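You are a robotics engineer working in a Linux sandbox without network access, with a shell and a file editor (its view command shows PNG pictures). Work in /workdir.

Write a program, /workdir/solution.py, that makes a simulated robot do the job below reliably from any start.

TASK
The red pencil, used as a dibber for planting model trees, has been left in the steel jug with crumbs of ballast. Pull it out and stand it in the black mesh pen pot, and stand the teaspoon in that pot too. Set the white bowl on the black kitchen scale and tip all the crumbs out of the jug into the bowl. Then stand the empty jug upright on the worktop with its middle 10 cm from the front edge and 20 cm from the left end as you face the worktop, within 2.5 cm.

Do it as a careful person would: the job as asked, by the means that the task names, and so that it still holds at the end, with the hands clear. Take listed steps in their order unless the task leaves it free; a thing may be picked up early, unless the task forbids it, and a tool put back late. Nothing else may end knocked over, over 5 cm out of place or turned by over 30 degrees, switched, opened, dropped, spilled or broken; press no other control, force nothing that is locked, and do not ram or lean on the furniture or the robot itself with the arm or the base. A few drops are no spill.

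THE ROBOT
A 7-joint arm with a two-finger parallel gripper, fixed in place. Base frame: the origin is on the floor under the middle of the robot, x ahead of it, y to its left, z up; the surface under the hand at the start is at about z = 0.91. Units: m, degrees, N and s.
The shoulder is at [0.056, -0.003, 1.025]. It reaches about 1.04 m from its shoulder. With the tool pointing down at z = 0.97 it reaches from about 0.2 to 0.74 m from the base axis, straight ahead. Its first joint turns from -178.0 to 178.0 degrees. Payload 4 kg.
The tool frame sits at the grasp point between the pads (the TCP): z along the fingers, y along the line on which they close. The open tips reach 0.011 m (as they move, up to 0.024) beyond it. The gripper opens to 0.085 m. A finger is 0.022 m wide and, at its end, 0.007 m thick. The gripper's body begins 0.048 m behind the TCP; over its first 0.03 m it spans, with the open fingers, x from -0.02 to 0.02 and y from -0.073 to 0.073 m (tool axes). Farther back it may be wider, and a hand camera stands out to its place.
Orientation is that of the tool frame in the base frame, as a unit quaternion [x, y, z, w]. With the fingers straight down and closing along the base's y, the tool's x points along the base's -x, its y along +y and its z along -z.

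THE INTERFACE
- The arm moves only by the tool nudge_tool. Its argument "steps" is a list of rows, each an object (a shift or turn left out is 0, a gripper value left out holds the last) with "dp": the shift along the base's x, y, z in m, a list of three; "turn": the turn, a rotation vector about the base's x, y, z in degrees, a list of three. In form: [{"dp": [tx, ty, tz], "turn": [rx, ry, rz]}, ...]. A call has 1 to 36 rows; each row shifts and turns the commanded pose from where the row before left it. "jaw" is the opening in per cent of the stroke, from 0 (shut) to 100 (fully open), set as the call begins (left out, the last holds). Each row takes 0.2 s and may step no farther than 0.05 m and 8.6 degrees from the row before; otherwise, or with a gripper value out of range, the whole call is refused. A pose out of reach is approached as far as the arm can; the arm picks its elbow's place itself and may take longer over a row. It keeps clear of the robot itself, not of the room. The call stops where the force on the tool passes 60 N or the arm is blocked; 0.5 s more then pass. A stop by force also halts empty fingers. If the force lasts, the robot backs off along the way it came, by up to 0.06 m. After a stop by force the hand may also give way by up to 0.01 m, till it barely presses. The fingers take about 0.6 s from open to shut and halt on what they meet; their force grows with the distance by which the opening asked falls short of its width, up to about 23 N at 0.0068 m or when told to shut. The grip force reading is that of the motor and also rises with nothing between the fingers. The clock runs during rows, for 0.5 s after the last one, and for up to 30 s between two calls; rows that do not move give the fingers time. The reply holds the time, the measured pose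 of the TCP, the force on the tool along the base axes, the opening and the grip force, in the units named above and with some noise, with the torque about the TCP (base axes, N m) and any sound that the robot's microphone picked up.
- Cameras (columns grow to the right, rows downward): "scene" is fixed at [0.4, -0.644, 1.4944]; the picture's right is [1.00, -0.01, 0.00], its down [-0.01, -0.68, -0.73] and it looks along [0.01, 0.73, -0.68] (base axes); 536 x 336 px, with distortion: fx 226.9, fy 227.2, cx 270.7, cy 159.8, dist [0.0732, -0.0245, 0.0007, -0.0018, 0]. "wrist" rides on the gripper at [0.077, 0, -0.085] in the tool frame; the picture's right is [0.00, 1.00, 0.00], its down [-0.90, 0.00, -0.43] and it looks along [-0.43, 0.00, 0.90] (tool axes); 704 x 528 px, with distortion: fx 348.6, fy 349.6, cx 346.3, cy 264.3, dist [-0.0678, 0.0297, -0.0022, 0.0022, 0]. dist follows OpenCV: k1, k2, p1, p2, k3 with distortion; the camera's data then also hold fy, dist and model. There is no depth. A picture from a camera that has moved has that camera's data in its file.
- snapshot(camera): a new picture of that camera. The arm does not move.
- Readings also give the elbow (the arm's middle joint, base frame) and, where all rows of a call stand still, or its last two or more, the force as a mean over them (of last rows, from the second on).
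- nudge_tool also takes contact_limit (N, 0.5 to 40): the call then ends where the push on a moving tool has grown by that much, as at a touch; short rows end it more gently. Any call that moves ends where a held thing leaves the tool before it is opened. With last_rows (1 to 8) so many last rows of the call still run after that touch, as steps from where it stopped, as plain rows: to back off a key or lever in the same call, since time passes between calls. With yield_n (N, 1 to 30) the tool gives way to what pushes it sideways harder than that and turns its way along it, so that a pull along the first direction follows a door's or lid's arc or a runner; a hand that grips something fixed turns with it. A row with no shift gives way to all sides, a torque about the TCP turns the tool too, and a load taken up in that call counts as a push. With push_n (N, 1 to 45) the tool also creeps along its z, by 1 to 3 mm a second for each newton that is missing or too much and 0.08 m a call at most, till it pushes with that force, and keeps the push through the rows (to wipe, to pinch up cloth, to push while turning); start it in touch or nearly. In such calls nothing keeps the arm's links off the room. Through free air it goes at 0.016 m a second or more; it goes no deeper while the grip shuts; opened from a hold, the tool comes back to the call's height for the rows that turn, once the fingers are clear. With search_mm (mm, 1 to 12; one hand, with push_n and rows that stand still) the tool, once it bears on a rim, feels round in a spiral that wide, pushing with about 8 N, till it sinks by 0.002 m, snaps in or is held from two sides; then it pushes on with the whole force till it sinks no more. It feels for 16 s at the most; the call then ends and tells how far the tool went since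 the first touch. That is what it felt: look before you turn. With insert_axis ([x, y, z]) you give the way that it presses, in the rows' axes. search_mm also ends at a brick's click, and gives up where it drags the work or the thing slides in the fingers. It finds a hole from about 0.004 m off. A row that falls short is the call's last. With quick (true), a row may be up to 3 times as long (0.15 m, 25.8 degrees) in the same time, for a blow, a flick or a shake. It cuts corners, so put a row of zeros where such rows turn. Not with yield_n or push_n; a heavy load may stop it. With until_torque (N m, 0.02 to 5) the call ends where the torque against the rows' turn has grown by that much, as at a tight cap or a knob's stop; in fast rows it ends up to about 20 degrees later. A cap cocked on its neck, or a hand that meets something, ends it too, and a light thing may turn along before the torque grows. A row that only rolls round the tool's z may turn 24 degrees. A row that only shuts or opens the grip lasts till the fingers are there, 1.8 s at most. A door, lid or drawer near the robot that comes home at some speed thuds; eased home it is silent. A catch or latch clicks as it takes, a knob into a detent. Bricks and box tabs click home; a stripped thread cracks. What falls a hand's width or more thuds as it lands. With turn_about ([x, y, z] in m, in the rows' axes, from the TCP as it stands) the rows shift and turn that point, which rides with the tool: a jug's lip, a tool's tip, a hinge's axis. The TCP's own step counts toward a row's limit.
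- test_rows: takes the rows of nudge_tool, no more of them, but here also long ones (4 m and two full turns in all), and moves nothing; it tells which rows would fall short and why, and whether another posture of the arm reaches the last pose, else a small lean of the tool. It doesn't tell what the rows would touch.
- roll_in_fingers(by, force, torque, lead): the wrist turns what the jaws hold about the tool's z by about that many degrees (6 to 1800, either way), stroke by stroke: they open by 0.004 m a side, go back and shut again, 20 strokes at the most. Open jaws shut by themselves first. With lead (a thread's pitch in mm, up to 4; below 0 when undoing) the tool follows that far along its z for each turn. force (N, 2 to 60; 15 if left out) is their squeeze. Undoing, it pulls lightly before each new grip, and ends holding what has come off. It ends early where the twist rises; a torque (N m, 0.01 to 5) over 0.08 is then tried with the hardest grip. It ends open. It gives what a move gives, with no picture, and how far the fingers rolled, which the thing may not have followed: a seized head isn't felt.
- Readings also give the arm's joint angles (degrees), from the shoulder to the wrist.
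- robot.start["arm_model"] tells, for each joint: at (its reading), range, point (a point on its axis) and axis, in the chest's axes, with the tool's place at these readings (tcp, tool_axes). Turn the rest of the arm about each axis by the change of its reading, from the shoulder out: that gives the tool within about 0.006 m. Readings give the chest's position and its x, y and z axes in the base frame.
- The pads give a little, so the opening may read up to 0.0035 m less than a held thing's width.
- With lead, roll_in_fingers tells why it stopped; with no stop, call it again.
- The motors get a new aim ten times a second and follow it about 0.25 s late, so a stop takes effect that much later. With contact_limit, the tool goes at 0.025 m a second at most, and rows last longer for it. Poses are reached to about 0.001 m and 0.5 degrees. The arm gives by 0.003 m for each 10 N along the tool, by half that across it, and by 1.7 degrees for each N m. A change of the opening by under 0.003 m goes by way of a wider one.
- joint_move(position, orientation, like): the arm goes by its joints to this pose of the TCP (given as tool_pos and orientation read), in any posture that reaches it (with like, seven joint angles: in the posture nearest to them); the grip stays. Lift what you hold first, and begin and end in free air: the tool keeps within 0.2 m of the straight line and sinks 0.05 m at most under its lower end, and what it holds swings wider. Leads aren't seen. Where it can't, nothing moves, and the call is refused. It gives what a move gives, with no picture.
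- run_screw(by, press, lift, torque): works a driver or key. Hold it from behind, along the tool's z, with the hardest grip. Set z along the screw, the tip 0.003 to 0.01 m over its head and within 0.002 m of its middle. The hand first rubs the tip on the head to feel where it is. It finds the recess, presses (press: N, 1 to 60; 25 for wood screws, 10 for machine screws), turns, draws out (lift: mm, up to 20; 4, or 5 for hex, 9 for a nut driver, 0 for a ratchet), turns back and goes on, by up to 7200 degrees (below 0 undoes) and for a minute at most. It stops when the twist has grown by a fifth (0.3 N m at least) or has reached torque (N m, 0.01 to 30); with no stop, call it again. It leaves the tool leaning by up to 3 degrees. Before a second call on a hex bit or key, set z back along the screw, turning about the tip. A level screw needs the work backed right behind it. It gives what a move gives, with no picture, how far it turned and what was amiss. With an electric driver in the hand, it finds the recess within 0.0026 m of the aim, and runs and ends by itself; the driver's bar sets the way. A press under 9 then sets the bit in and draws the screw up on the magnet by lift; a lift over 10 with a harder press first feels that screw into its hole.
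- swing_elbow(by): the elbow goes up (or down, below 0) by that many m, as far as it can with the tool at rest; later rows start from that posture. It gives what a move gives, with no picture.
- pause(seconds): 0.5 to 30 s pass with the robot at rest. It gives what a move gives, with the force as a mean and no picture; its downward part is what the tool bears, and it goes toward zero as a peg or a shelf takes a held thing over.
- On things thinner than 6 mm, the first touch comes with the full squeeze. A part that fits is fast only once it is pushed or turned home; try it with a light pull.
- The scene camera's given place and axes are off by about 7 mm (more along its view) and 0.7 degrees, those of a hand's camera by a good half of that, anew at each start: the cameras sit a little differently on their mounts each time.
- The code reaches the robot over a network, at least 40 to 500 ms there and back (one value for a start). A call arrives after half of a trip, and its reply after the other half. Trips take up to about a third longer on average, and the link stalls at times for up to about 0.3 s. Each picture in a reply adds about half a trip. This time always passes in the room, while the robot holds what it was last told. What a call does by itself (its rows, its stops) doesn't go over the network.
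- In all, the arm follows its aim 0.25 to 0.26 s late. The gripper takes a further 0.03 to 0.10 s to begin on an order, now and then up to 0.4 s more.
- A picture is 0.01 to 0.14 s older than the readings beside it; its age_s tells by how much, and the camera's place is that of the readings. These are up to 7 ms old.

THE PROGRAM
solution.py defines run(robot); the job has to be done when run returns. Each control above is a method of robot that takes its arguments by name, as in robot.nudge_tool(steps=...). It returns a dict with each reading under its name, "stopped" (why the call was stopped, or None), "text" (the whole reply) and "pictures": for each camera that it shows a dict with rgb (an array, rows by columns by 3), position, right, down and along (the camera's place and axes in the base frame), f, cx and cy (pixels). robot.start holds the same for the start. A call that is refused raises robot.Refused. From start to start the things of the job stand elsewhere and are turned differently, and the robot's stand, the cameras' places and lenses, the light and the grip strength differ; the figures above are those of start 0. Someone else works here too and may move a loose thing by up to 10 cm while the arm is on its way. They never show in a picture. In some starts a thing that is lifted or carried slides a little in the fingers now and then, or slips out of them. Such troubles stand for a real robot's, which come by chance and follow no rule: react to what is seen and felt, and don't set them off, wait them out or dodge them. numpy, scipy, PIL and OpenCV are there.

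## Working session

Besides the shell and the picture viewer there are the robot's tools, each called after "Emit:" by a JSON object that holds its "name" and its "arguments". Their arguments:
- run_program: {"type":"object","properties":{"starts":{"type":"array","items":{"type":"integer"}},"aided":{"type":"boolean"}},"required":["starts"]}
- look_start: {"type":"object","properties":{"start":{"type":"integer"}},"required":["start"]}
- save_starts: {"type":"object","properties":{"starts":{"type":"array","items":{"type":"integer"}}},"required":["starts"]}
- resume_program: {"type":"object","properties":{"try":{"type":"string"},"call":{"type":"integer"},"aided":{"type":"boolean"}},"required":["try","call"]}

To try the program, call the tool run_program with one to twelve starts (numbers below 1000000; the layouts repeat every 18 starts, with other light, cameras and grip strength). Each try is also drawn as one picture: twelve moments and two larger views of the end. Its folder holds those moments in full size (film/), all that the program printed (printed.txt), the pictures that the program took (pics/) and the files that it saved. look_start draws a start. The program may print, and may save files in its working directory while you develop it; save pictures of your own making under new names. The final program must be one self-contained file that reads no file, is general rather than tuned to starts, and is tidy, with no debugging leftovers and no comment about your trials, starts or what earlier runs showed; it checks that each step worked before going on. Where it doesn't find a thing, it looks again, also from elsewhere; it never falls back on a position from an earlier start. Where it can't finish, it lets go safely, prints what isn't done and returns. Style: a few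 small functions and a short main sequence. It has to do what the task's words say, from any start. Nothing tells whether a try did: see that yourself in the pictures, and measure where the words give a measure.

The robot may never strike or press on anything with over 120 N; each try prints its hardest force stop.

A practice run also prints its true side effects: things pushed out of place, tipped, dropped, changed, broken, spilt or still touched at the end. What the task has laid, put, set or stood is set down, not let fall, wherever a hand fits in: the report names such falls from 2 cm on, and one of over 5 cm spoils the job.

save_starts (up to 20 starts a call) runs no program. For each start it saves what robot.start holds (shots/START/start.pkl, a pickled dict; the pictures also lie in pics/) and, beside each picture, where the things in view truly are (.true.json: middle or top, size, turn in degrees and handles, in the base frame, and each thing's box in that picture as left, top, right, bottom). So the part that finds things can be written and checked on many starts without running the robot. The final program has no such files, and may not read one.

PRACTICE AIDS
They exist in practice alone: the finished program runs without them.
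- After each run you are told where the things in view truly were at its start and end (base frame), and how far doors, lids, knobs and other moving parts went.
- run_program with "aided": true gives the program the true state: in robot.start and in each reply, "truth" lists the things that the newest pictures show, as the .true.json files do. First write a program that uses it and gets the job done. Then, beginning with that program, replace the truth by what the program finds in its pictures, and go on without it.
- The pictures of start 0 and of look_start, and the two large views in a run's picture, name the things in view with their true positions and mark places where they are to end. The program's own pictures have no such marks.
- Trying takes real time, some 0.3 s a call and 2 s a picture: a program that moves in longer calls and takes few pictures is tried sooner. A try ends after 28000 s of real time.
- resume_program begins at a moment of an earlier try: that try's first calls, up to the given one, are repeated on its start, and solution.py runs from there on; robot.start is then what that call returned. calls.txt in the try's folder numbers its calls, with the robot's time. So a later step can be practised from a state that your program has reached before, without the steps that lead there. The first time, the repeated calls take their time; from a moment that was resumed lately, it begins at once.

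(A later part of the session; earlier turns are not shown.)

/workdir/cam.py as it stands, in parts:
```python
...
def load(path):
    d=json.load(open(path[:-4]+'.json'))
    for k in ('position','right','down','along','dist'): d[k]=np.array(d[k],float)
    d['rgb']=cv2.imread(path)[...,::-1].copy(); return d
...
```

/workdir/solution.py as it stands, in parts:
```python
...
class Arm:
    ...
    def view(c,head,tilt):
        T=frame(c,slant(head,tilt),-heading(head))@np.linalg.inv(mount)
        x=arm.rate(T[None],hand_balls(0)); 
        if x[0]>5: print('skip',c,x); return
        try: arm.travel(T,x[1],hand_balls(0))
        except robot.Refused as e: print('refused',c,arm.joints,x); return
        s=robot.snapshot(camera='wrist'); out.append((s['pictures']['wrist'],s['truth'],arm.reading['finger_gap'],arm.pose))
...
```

```bash
cd /workdir && cat src/ex0.py src/ex1.py && cat solution.py | tail -80 && cat cam.py grid.py tab.py
```

```text
def truth(r,n):
    for t in r['truth']:
        if t['name']==n: return t
def rep(tag,r,n='ballast jug'):
    t=truth(r,n); t=None if t is None else (t['centre'],t['yaw'],t['tilt'],t['foot_top_z'])
    print(tag,r['t'],r['stopped'],r['tool_pos'],'gap',r['finger_gap'],r['gripper_force'],'F',r.get('mean force',r['ft_force']),'M',r['moment'],t,np.round(r['joint angles']))
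def jugpose(r):
    t=truth(r,'ballast jug'); c=np.array(t['centre'])-0.021*heading(t['yaw']); c[2]=TOP
    return frame(c,UP,heading(t['yaw']+90))
def pick_best(arm,opts,balls,ignore=()):
    res=[(arm.rate(through(k),balls,ignore),k) for k in opts]
    (c,*rest),k=min(res,key=lambda x:x[0][0]); print('best',round(c,2),rest); return k,rest[0]
def inv(T): return np.linalg.inv(T)
def jug_balls():
    b=[(0.028*np.cos(a)*k,0.028*np.sin(a)*k,z,0.021) for a in np.radians(np.arange(0,360,45)) for z,k in ((0.02,1),(0.05,0.9),(0.075,0.8),(0.097,0.7))]
    return np.array(b+[(0.075,0,0.07,0.025),(0.06,0,0.05,0.02),(-0.04,0,0.108,0.008)])
def with_held(gap,grip,balls):
    b=balls.copy(); b[:,:3]=carried(inv(grip),balls[:,:3]); return np.vstack([hand_balls(gap),b])
def pour_poses(B,side,toward,tilts,h0=0.03):
    lip=(0.047 if side==180 else 0.038)*heading(side)+0.113*UP; out=[]
    for t in tilts:
        w=np.radians(max(t-6,1)); h=h0+max(0,min(0.116*np.cos(w),0.06/np.tan(w)))
        L=B-0.015*heading(toward)+h*UP
        T=frame([0,0,0],UP,heading(toward-side+90)); T=shifted(T,L-carried(T,[lip])[0])
        out.append(turned(T,heading(toward+90),t,L))
    return out
def rim_grip(b,beta,s):
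    n=unit(heading(b)+0.1*UP); dn=unit(0.1*heading(b)-UP); z=dn*np.cos(np.radians(beta))+heading(b+90)*np.sin(np.radians(beta))
    return frame(0.036*heading(b)+(0.112+0.002)*UP,z,s*n)
def neck_grip(h,beta,s): return frame(0.102*UP,slant(h,beta),s*heading(h+90))
def do_bowl(arm,robot,room):
    r=robot.start; B=np.array(truth(r,'mixing bowl')['centre']); S=np.array(truth(r,'kitchen scale pan')['top'])
    opts=[]
    for b in range(0,360,30):
        for s in (1,-1):
            G=frame(B+0.067*heading(b)+(0.034-0.014)*UP,slant(b+180,22),s*slant(b,68)); H=shifted(G,S-B+0.034*UP)
            opts.append([shifted(G,-0.06*G[:3,2]),G,shifted(G,0.045*UP),shifted(H,0.027*UP),H])
    k,q=pick_best(arm,opts,hand_balls(0.035))
    arm.jaw(0.035); arm.travel(k[0],q,hand_balls(0.035)); robot.snapshot(camera='wrist'); N='mixing bowl'
    arm.follow(k[1],contact_limit=5); rep('down',arm.reading,N); arm.jaw(0); rep('shut',arm.reading,N)
    arm.follow(k[2],step=0.01); rep('lift',robot.pause(seconds=1),N); robot.snapshot(camera='wrist')
    arm.follow(k[3]); arm.follow(shifted(k[4],-0.01*UP),contact_limit=3); rep('set',arm.reading,N)
    arm.jaw(0.035); arm.follow(shifted(arm.pose,-0.07*arm.pose[:3,2])); rep('off',arm.reading,N)
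    arm.follow(shifted(arm.pose,[-0.03,0,0.06]))
    room.posts['bowl']=[(S[0],S[1],0.075,0.996)]
    return S+0.068*UP
        return self.room.clearance(centres, np.r_[balls[:, 3], [0.055] * 6], ignore)

    def rate(self, path, balls, ignore=()):
        best = (np.inf, None)
        for joints in np.concatenate([self.inverse(path, swivel) for swivel in (0, -30, 30)]):
            spare = np.minimum(joints - self.limits[:, 0] - [0, 0, 0, 12, 0, 0, 0], self.limits[:, 1] - joints).min()
            if spare < 3: continue
            gap = self.clearance(joints, balls, ignore).min()
            cost = 3 / spare + 0.01 / max(gap, 1e-4) + np.abs(np.diff(joints, axis=0)).max(initial=0) / 40 + np.abs(joints[0] - self.joints).max() / 400 + abs(joints[0, 2]) / 300
            if cost < best[0]: best = cost, joints[0], gap, spare
        return best

    def travel(self, pose, posture, balls):
        """A joint move that keeps clear of everything, by way of one other posture if need be."""
        start = self.joints
        rng = np.random.default_rng(0)
        middle = (start + posture) / 2
        vias = [middle] + list(np.clip(middle + rng.normal(size=(250, 7)) * [10, 20, 0, 20, 30, 35, 30] + [0, -12, 0, 0, 0, 0, 0], *(self.limits.T * 0.95)))
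        def cost(via):
            joints = np.vstack([np.linspace(start, via, 16), np.linspace(via, posture, 16)])
            gaps = self.clearance(joints, balls)
            wanted = np.minimum(0.06, np.minimum(gaps[0] + np.arange(32) * 0.004, gaps[-1] + np.arange(32)[::-1] * 0.004))
            return 200 * np.max(wanted - gaps) + (np.abs(via - start).max() + np.abs(via - posture).max() + 0.3 * np.abs(via - middle).max()) / 200
        via = min(vias, key=cost)
        pass
        stops = [q for a, b in ((start, via), (via, posture)) for q in np.linspace(a, b, int(np.abs(b - a).max() / 70) + 2)[1:]]
        poses = list(self.forward(np.array(stops))[1][:-1]) + [pose]
        for q, p in zip(stops, poses):
            t = time.time()
            self.reading = self.robot.joint_move(position=p[:3, 3].tolist(), orientation=Rot.from_matrix(p[:3, :3]).as_quat().tolist(), like=q.tolist())
            pass

    def follow(self, *keys, step=0.03, angle=7.0, **options):
        path = through([self.pose, *keys], step, angle)
        turns = Rot.from_matrix(path[1:, :3, :3] @ np.swapaxes(path[:-1, :3, :3], 1, 2)).as_rotvec(degrees=True)
        rows = [{'dp': shift.tolist(), 'turn': turn.tolist()} for shift, turn in zip(np.diff(path[:, :3, 3], axis=0), turns)]
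        for first in range(0, len(rows), 36):
            self.reading = self.robot.nudge_tool(steps=rows[first:first + 36], **options)
            if self.reading['stopped']:
                print('STOP', self.reading['stopped']); return False
        if 'out of reach' in self.reading['text']: print(self.reading['text'])
        return True

    def jaw(self, gap):
        self.reading = self.robot.nudge_tool(steps=[{}] * 4, jaw=min(100, gap / 0.085 * 100))
        return self.reading['finger_gap']
def truth(r,n):
    for t in r['truth']:
        if t['name']==n: return t
def rep(tag,r,n='ballast jug'):
    t=truth(r,n); t=None if t is None else (t['centre'],t['yaw'],t['tilt'],t['foot_top_z'])
    print(tag,r['t'],r['stopped'],r['tool_pos'],'gap',r['finger_gap'],r['gripper_force'],'F',r.get('mean force',r['ft_force']),'M',r['moment'],t,np.round(r['joint angles']))
def jugpose(r):
    t=truth(r,'ballast jug'); c=np.array(t['centre'])-0.021*heading(t['yaw']); c[2]=TOP
    return frame(c,UP,heading(t['yaw']+90))
def pick_best(arm,opts,balls,ignore=()):
    res=[(arm.rate(through(k),balls,ignore),k) for k in opts]
    (c,*rest),k=min(res,key=lambda x:x[0][0]); print('best',round(c,2),rest); return k,rest[0]
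import pickle
def campose(p):
    return frame(p['position'],p['along'],p['down'])
def run(robot):
    r=robot.start; room=Room(r['pictures']['scene']['position']); arm=Arm(robot,room)
    room.posts['all']=[(0.65,y,0.3,1.06) for y in np.arange(-0.8,0.6,0.2)]
    mount=np.linalg.inv(arm.pose)@campose(r['pictures']['wrist'])
    out=[(r['pictures']['wrist'],r['truth'],r['finger_gap'],arm.pose)]
    def view(c,head,tilt):
        T=frame(c,slant(head,tilt),-heading(head))@np.linalg.inv(mount)
        x=arm.rate(T[None],hand_balls(0)); 
        if x[0]>5: print('skip',c,x); return
        try: arm.travel(T,x[1],hand_balls(0))
        except robot.Refused as e: print('refused',c,arm.joints,x); return
        s=robot.snapshot(camera='wrist'); out.append((s['pictures']['wrist'],s['truth'],arm.reading['finger_gap'],arm.pose))
    arm.jaw(0)
    for x,y,z in ((0.42,-0.52,1.30),(0.52,-0.28,1.30),(0.41,-0.05,1.32),(0.53,0.15,1.30),(0.45,0.36,1.30)):
        view([x,y,z],y*60,10)
    T={t['name']:t for o in out for t in o[1]}
    c=np.array(T['ballast jug']['centre'])
    view([c[0]-0.05,c[1]+0.02,1.27],20,5); view([c[0]-0.12,c[1]+0.13,1.25],20,20)
    pickle.dump(out,open('views.pkl','wb')); print(len(out),arm.reading['t'])
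import numpy as np, cv2, json
def load(path):
    d=json.load(open(path[:-4]+'.json'))
    for k in ('position','right','down','along','dist'): d[k]=np.array(d[k],float)
    d['rgb']=cv2.imread(path)[...,::-1].copy(); return d
def project(p,X):
    d=np.asarray(X)-p['position']; z=d@p['along']; zz=np.maximum(z,1e-3)
    x=d@p['right']/zz; y=d@p['down']/zz; r2=np.minimum(x*x+y*y,3); k1,k2,p1,p2,k3=p['dist']
    g=1+k1*r2+k2*r2*r2
    return np.stack([p['cx']+p['f']*(x*g+2*p1*x*y+p2*(r2+2*x*x)),p['cy']+p['fy']*(y*g+p1*(r2+2*y*y)+2*p2*x*y)],-1)
def ray(p,uv):
    K=np.array([[p['f'],0,p['cx']],[0,p['fy'],p['cy']],[0,0,1]])
    n=cv2.undistortPoints(np.array(uv,float).reshape(-1,1,2),K,p['dist']).reshape(-1,2)
    d=n[:,:1]*p['right']+n[:,1:]*p['down']+p['along']; return d/np.linalg.norm(d,axis=1,keepdims=True)
def plane(p,o,u,v,half,res,grid=0.01):
    t=np.arange(-half,half,res); X=np.asarray(o)+t[None,:,None]*np.asarray(u)+t[:,None,None]*np.asarray(v)
    im=cv2.remap(p['rgb'],project(p,X).astype(np.float32),None,cv2.INTER_CUBIC)[...,::-1].copy()
    if grid:
        ov=im.copy()
        for g in np.arange(-round(half/grid),round(half/grid)+1):
            i=int(round((g*grid+half)/res)); c=(0,255,0) if g%5==0 else (255,255,0)
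            cv2.line(ov,(i,0),(i,len(t)),c,1); cv2.line(ov,(0,i),(len(t),i),c,1)
        im=cv2.addWeighted(im,0.8,ov,0.2,0)
    return im
import sys,cv2,numpy as np
# grid.py out cols scale files[:x0,y0,x1,y1]
out,cols,sc=sys.argv[1],int(sys.argv[2]),float(sys.argv[3])
ims=[]
for f in sys.argv[4:]:
    c=None
    if ':' in f: f,c=f.split(':')
    im=cv2.imread(f)
    if c: x0,y0,x1,y1=map(int,c.split(',')); im=im[y0:y1,x0:x1]
    im=cv2.resize(im,None,fx=sc,fy=sc,interpolation=cv2.INTER_CUBIC if sc>1 else cv2.INTER_AREA)
    cv2.putText(im,'/'.join(f.split('/')[-3::2])[-28:-4],(3,14),0,0.45,(0,255,255),1); ims.append(im)
h=max(i.shape[0] for i in ims); w=max(i.shape[1] for i in ims)
ims=[cv2.copyMakeBorder(i,0,h-i.shape[0],0,w-i.shape[1],0) for i in ims]
while len(ims)%cols: ims.append(np.zeros_like(ims[0]))
cv2.imwrite(out,np.vstack([np.hstack(ims[i:i+cols]) for i in range(0,len(ims),cols)]))
import json,pickle,sys
for s in map(int,sys.argv[1:]):
    d=pickle.load(open(f'shots/{s}/start.pkl','rb'))
    T={}
    for c in ('scene','wrist'):
        for t in json.load(open(f'shots/{s}/pics/000_{c}.true.json'))['things']:
            T[t['name']]=t
    sc=d['pictures']['scene']
    print('==',s,'tool',d['tool_pos'],'cam',sc['position'],sc['along'],sc['f'],sc['rgb'].shape,d['pictures']['wrist']['f'],d['pictures']['wrist']['rgb'].shape)
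    for n,t in sorted(T.items()):
        print('   ',n,t.get('centre',t.get('top')),t.get('size'),t.get('yaw'),t.get('tilt'),t.get('foot_top_z'),t.get('handles',''))
```

```bash
cd /workdir && python tab.py 0 6 8 | cut -c1-200; python - <<'E'
import pickle
v=pickle.load(open('runs/011_start8/views.pkl','rb'))
print(v[1][0].keys()); print({k:x for k,x in v[1][0].items() if k!='rgb'}); 
for t in v[3][1]: print(t)
E
ls runs/011_start8/pics runs/011_start8
```

```text
== 0 tool [0.3716, 0.06, 1.2291] cam [ 0.4    -0.644   1.4944] [ 0.0086  0.7344 -0.6786] 226.9 (336, 536, 3) 348.6 (528, 704, 3)
    ballast jug [0.748, 0.25, 0.968] [0.14, 0.096, 0.116] -40.0 0 [0.91, 1.026] [[0.8, 0.206, 0.984]]
    hobby cupboard worktop [0.688, -0.5, 0.91] [2.192, 0.596] -90.0 None None 
    kitchen scale [0.598, 0.05, 0.919] [0.17, 0.22, 0.018] -90.0 0 [0.91, 0.928] 
    kitchen scale pan [0.616, 0.05, 0.928] [0.146, 0.14] -90.0 None None 
    kitchen scale tare button [0.512, -0.005, 0.929] None None None None [[0.512, -0.005, 0.931]]
    mixing bowl [0.554, -0.187, 0.944] [0.15, 0.148, 0.068] -175.0 0 [0.91, 0.978] 
    pen pot [0.419, 0.038, 0.959] [0.08, 0.08, 0.098] 137.0 0 [0.91, 1.008] 
    pencil [0.667, 0.398, 0.914] [0.172, 0.008, 0.008] -131.0 112 [0.909, 0.919] 
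    teaspoon [0.453, -0.458, 0.917] [0.14, 0.029, 0.014] -18.0 0 [0.91, 0.924] [[0.434, -0.452, 0.917]]
== 6 tool [0.3725, 0.0549, 1.229] cam [ 0.2178 -0.4967  1.6528] [-0.2637  0.3993 -0.8781] 189.2 (336, 536, 3) 348.6 (528, 704, 3)
    ballast jug [0.594, 0.23, 0.968] [0.14, 0.096, 0.116] -40.0 0 [0.91, 1.026] [[0.646, 0.186, 0.984]]
    kitchen scale [0.548, 0.0, 0.919] [0.17, 0.22, 0.018] -90.0 0 [0.91, 0.928] 
    kitchen scale pan [0.566, 0.0, 0.928] [0.146, 0.14] -90.0 None None 
    kitchen scale tare button [0.462, -0.055, 0.929] None None None None [[0.462, -0.055, 0.931]]
    mixing bowl [0.665, -0.227, 0.944] [0.15, 0.148, 0.068] 90.0 0 [0.91, 0.978] 
    pen pot [0.401, 0.174, 0.959] [0.08, 0.08, 0.098] 57.0 0 [0.91, 1.008] 
    pencil [0.575, 0.29, 1.033] [0.172, 0.008, 0.008] -95.0 22 [1.001, 1.065] 
    small enamel tin [0.57, 0.398, 1.018] [0.074, 0.074, 0.072] 180.0 0 [0.982, 1.054] 
    teaspoon [0.389, -0.523, 0.917] [0.14, 0.029, 0.014] -154.0 0 [0.91, 0.924] [[0.406, -0.515, 0.917]]
== 8 tool [0.3764, -0.0086, 1.2289] cam [0.052  0.6443 1.4945] [ 0.2522 -0.6908 -0.6776] 206.5 (336, 536, 3) 348.6 (528, 704, 3)
    ballast jug [0.633, 0.235, 0.968] [0.14, 0.096, 0.116] -40.0 0 [0.91, 1.026] [[0.685, 0.191, 0.984]]
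    hobby cupboard worktop [0.738, -0.55, 0.91] [2.192, 0.596] -90.0 None None 
    kitchen scale [0.648, 0.0, 0.919] [0.17, 0.22, 0.018] -90.0 0 [0.91, 0.928] 
    kitchen scale pan [0.666, 0.0, 0.928] [0.146, 0.14] -90.0 None None 
    kitchen scale tare button [0.562, -0.055, 0.929] None None None None [[0.562, -0.055, 0.931]]
    mixing bowl [0.637, -0.211, 0.944] [0.15, 0.148, 0.068] -66.0 0 [0.91, 0.978] 
    pen pot [0.491, 0.196, 0.959] [0.08, 0.08, 0.098] 3.0 0 [0.91, 1.008] 
    pencil [0.717, 0.348, 0.914] [0.172, 0.008, 0.008] -131.0 112 [0.909, 0.919] 
    teaspoon [0.538, -0.391, 0.917] [0.14, 0.029, 0.014] -22.0 0 [0.91, 0.924] [[0.52, -0.384, 0.917]]
dict_keys(['position', 'right', 'down', 'along', 'f', 'cx', 'cy', 'fy', 'dist', 'model', 'age_s', 'rgb'])
{'position': array([ 0.4208, -0.5185,  1.3002]), 'right': array([-0.513 , -0.8583, -0.0028]), 'down': array([-0.8455,  0.5058, -0.1709]), 'along': array([ 0.1481, -0.0853, -0.9853]), 'f': 348.6, 'cx': 346.3, 'cy': 264.3, 'fy': 349.6, 'dist': array([-0.0678,  0.0297, -0.0022,  0.0022,  0.    ]), 'model': 'radial', 'age_s': 0.016}
{'name': 'pencil', 'centre': [0.717, 0.348, 0.914], 'size': [0.172, 0.008, 0.008], 'yaw': -131.0, 'tilt': 112, 'foot_top_z': [0.909, 0.919]}
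{'name': 'pen pot', 'centre': [0.491, 0.196, 0.959], 'size': [0.08, 0.08, 0.098], 'yaw': 3.0, 'tilt': 0, 'foot_top_z': [0.91, 1.008]}
{'name': 'teaspoon', 'centre': [0.538, -0.391, 0.917], 'size': [0.14, 0.029, 0.014], 'yaw': -22.0, 'tilt': 0, 'foot_top_z': [0.91, 0.924], 'handles': [[0.52, -0.384, 0.917]]}
{'name': 'mixing bowl', 'centre': [0.637, -0.211, 0.944], 'size': [0.15, 0.148, 0.068], 'yaw': -66.0, 'tilt': 0, 'foot_top_z': [0.91, 0.978]}
{'name': 'kitchen scale pan', 'top': [0.666, 0.0, 0.928], 'size': [0.146, 0.14], 'yaw': -90.0}
{'name': 'ballast jug', 'centre': [0.633, 0.235, 0.968], 'size': [0.14, 0.096, 0.116], 'yaw': -40.0, 'tilt': 0, 'foot_top_z': [0.91, 1.026], 'handles': [[0.685, 0.191, 0.984]]}
{'name': 'hobby cupboard worktop', 'top': [0.738, -0.55, 0.91], 'size': [2.192, 0.596], 'yaw': -90.0}
{'name': 'kitchen scale tare button', 'centre': [0.562, -0.055, 0.929], 'handles': [[0.562, -0.055, 0.931]], 'moves': 'slides', 'axis': [0.0, 0.0, -1.0], 'now': -0.0, 'shut_open': [0.0, 0.002]}
{'name': 'kitchen scale', 'centre': [0.648, 0.0, 0.919], 'size': [0.17, 0.22, 0.018], 'yaw': -90.0, 'tilt': 0, 'foot_top_z': [0.91, 0.928]}
runs/011_start8:
calls.txt
film
film.png
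pics
printed.txt
solution.py
views.pkl

runs/011_start8/pics:
000_scene.json
000_scene.png
000_wrist.json
000_wrist.png
008_wrist.json
008_wrist.png
011_wrist.json
011_wrist.png
015_wrist.json
015_wrist.png
019_wrist.json
019_wrist.png
022_wrist.json
022_wrist.png
026_wrist.json
026_wrist.png
030_wrist.json
030_wrist.png
```

View /workdir/start0/pics/000_scene.png

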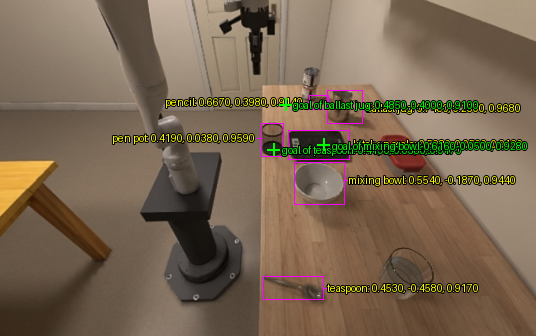

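```bash
cd /workdir && python grid.py /tmp/a.png 3 0.9 runs/011_start8/pics/0{08,11,15,19,22,26}_wrist.png
```

```text
(no output)
```

View /tmp/a.png

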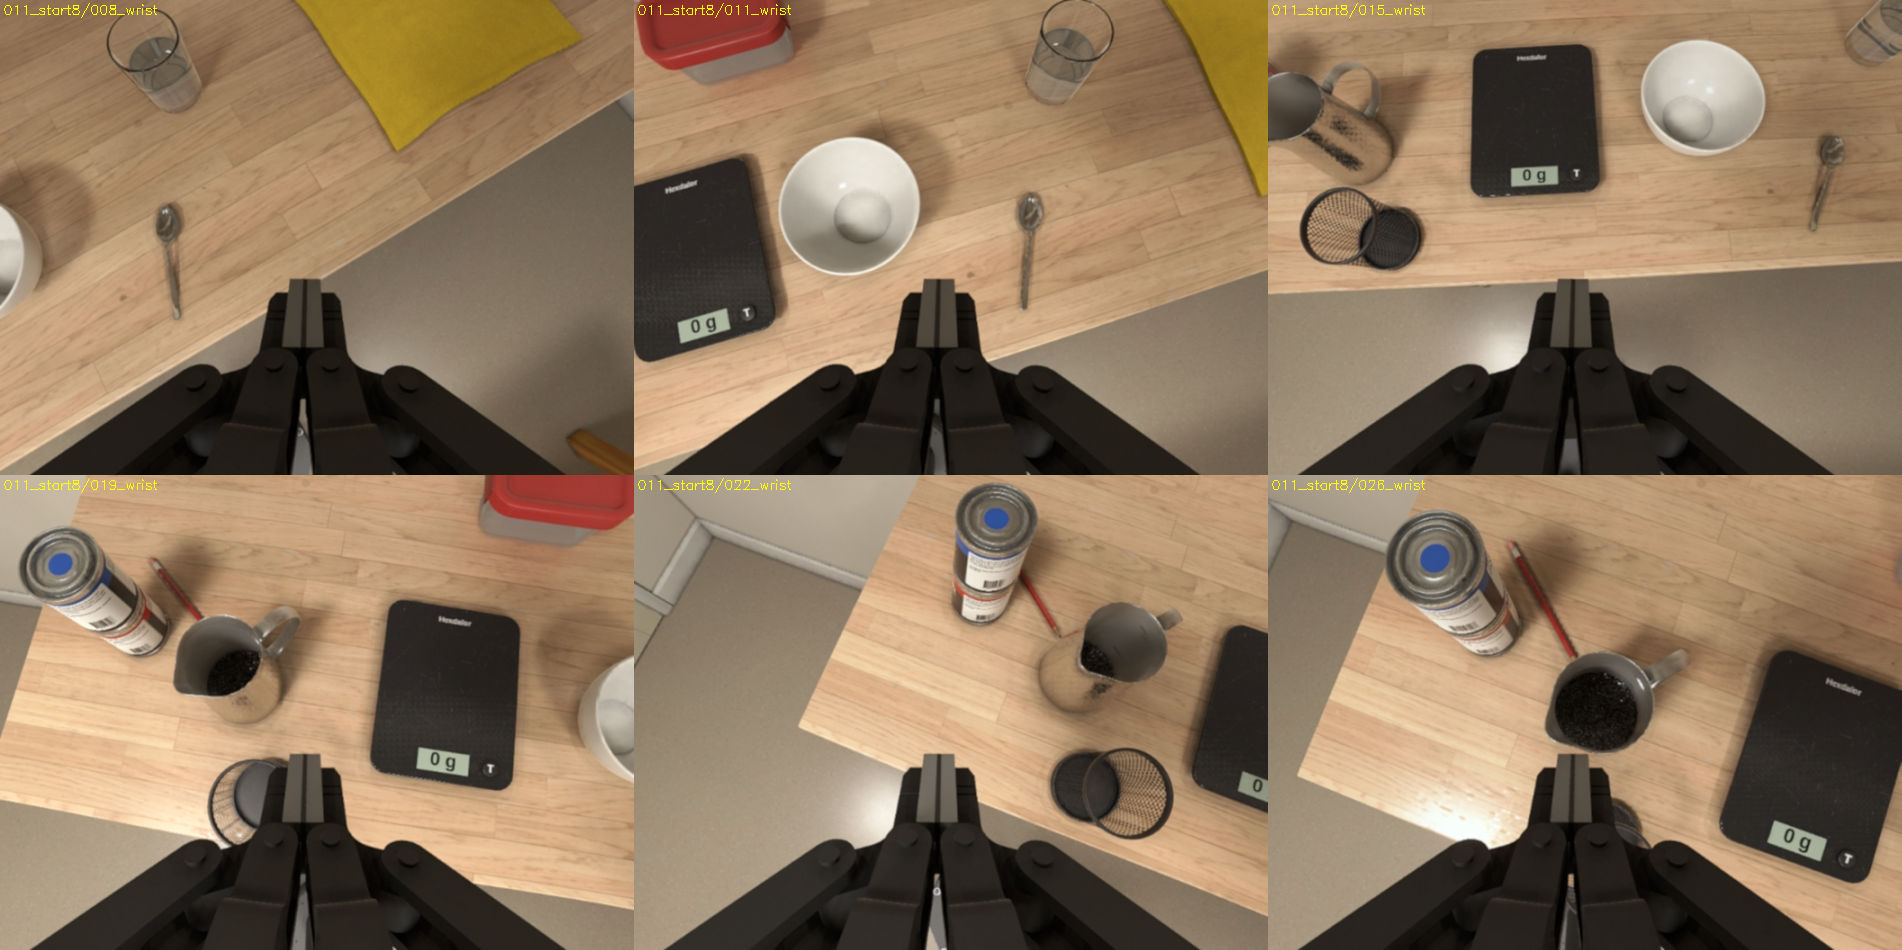

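```bash
cd /workdir && cat > lay.py <<'E'
import json,pickle,numpy as np
def layout(s):
    T={}
    for c in ('scene','wrist'):
        for t in json.load(open(f'/workdir/shots/{s%18}/pics/000_{c}.true.json'))['things']: T[t['name']]=t
    return T
if __name__=='__main__':
  for s in range(18):
    T=layout(s); o=f'{s:2d}'
    for n,k in (('kitchen scale','sc'),('pen pot','pot'),('mixing bowl','bowl'),('ballast jug','jug'),('pencil','pen'),('teaspoon','sp')):
        t=T.get(n)
        o+=f" {k} "+('-' if t is None else f"{t['centre'][0]:.2f},{t['centre'][1]:+.2f}"+(f",{t['yaw']:+4.0f}" if k in('pen','sp','sc') else ''))
    t=T.get('teaspoon')
    if t:
        h=np.array(t['centre'][:2])-0.04*np.array([np.cos(np.radians(t['yaw'])),np.sin(np.radians(t['yaw']))])-[0.06,0]
        o+=f" r={np.hypot(*h):.2f} rel={(t['yaw']-np.degrees(np.arctan2(h[1],h[0]))+180)%360-180:+.0f}"
    print(o,[n for n in T if not any(k in n for k in('scale','pot','bowl','jug','pencil','spoon','worktop'))])
E
python lay.py
python - <<'E'
s=open('/workdir/solution.py').read()
s=s.replace("""    T={t['name']:t for o in out""","""    view([0.50,0.30,1.28],-70,10)
    T={t['name']:t for o in out""")
s=s.replace("""    view([c[0]-0.05,c[1]+0.02,1.27],20,5); view([c[0]-0.12,c[1]+0.13,1.25],20,20)""","""    view([c[0]-0.05,c[1]+0.02,1.27],20,5)""")
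open('/workdir/solution.py','w').write(s)
E
tail -12 solution.py
```

```text
 0 sc 0.60,+0.05, -90 pot 0.42,+0.04 bowl 0.55,-0.19 jug 0.75,+0.25 pen 0.67,+0.40,-131 sp 0.45,-0.46, -18 r=0.57 rel=+33 []
 1 sc - pot 0.47,+0.16 bowl 0.51,-0.48 jug 0.74,+0.18 pen 0.67,+0.30,-131 sp 0.44,-0.28, -85 r=0.44 rel=-53 []
 2 sc 0.55,+0.00, -90 pot 0.50,+0.20 bowl 0.66,-0.36 jug 0.70,+0.20 pen 0.62,+0.35,-131 sp 0.35,-0.47,-103 r=0.53 rel=-48 ['small enamel tin']
 3 sc 0.55,+0.00, -90 pot 0.38,+0.20 bowl 0.63,-0.26 jug 0.61,+0.18 pen 0.62,+0.35,-131 sp 0.52,-0.48,-156 r=0.68 rel=-113 []
 4 sc 0.60,+0.00, -90 pot 0.45,+0.17 bowl 0.68,-0.21 jug 0.73,+0.19 pen 0.67,+0.35,-131 sp 0.44,-0.44,+137 r=0.62 rel=-174 ['small enamel tin']
 5 sc 0.60,-0.05, -90 pot 0.42,+0.13 bowl 0.61,-0.32 jug 0.72,+0.15 pen 0.67,+0.30,-131 sp 0.51,-0.64, +60 r=0.80 rel=+117 []
 6 sc 0.55,+0.00, -90 pot 0.40,+0.17 bowl 0.67,-0.23 jug 0.59,+0.23 pen 0.57,+0.29, -95 sp 0.39,-0.52,-154 r=0.62 rel=-100 ['small enamel tin']
 7 sc - pot 0.44,+0.17 bowl 0.65,-0.27 jug 0.72,+0.18 pen 0.67,+0.35,-131 sp 0.47,-0.41, -32 r=0.55 rel=+14 ['small enamel tin']
 8 sc 0.65,+0.00, -90 pot 0.49,+0.20 bowl 0.64,-0.21 jug 0.63,+0.23 pen 0.72,+0.35,-131 sp 0.54,-0.39, -22 r=0.58 rel=+18 []
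 9 sc 0.55,+0.00, -90 pot 0.43,+0.16 bowl 0.43,-0.20 jug 0.59,+0.23 pen 0.57,+0.29,-102 sp 0.48,-0.60, +24 r=0.73 rel=+82 []
10 sc - pot 0.44,+0.17 bowl 0.56,-0.20 jug 0.65,+0.25 pen 0.63,+0.27, -79 sp 0.41,-0.25,-100 r=0.41 rel=-70 []
11 sc - pot 0.49,+0.12 bowl 0.55,-0.32 jug 0.72,+0.17 pen 0.67,+0.30,-131 sp 0.75,-0.37,+110 r=0.81 rel=+140 ['small enamel tin']
12 sc 0.55,+0.00, -90 pot 0.37,+0.03 bowl 0.49,-0.43 jug 0.62,+0.26 pen 0.57,+0.34, -91 sp - ['small enamel tin']
13 sc 0.60,+0.00, -90 pot 0.49,+0.15 bowl 0.77,-0.29 jug 0.71,+0.19 pen 0.67,+0.35,-131 sp 0.43,-0.51,-120 r=0.62 rel=-69 []
14 sc 0.60,+0.00, -90 pot 0.52,+0.19 bowl 0.55,-0.26 jug 0.75,+0.24 pen 0.67,+0.35,-131 sp 0.44,-0.53, +63 r=0.67 rel=+120 []
15 sc 0.55,-0.05, -90 pot 0.37,-0.11 bowl 0.53,-0.39 jug 0.61,+0.13 pen 0.62,+0.30,-131 sp 0.36,-0.26, +86 r=0.42 rel=+131 []
16 sc 0.55,+0.00, -90 pot 0.41,+0.19 bowl 0.65,-0.27 jug 0.68,+0.20 pen 0.62,+0.35,-131 sp 0.44,-0.44,-113 r=0.56 rel=-67 ['small enamel tin']
17 sc 0.55,-0.05, -90 pot 0.39,+0.10 bowl 0.50,-0.26 jug 0.57,+0.19 pen 0.57,+0.24,-109 sp 0.46,-0.50, +55 r=0.65 rel=+109 []
        if x[0]>5: print('skip',c,x); return
        try: arm.travel(T,x[1],hand_balls(0))
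        except robot.Refused as e: print('refused',c,arm.joints,x); return
        s=robot.snapshot(camera='wrist'); out.append((s['pictures']['wrist'],s['truth'],arm.reading['finger_gap'],arm.pose))
    arm.jaw(0)
    for x,y,z in ((0.42,-0.52,1.30),(0.52,-0.28,1.30),(0.41,-0.05,1.32),(0.53,0.15,1.30),(0.45,0.36,1.30)):
        view([x,y,z],y*60,10)
    view([0.50,0.30,1.28],-70,10)
    T={t['name']:t for o in out for t in o[1]}
    c=np.array(T['ballast jug']['centre'])
    view([c[0]-0.05,c[1]+0.02,1.27],20,5)
    pickle.dump(out,open('views.pkl','wb')); print(len(out),arm.reading['t'])
```

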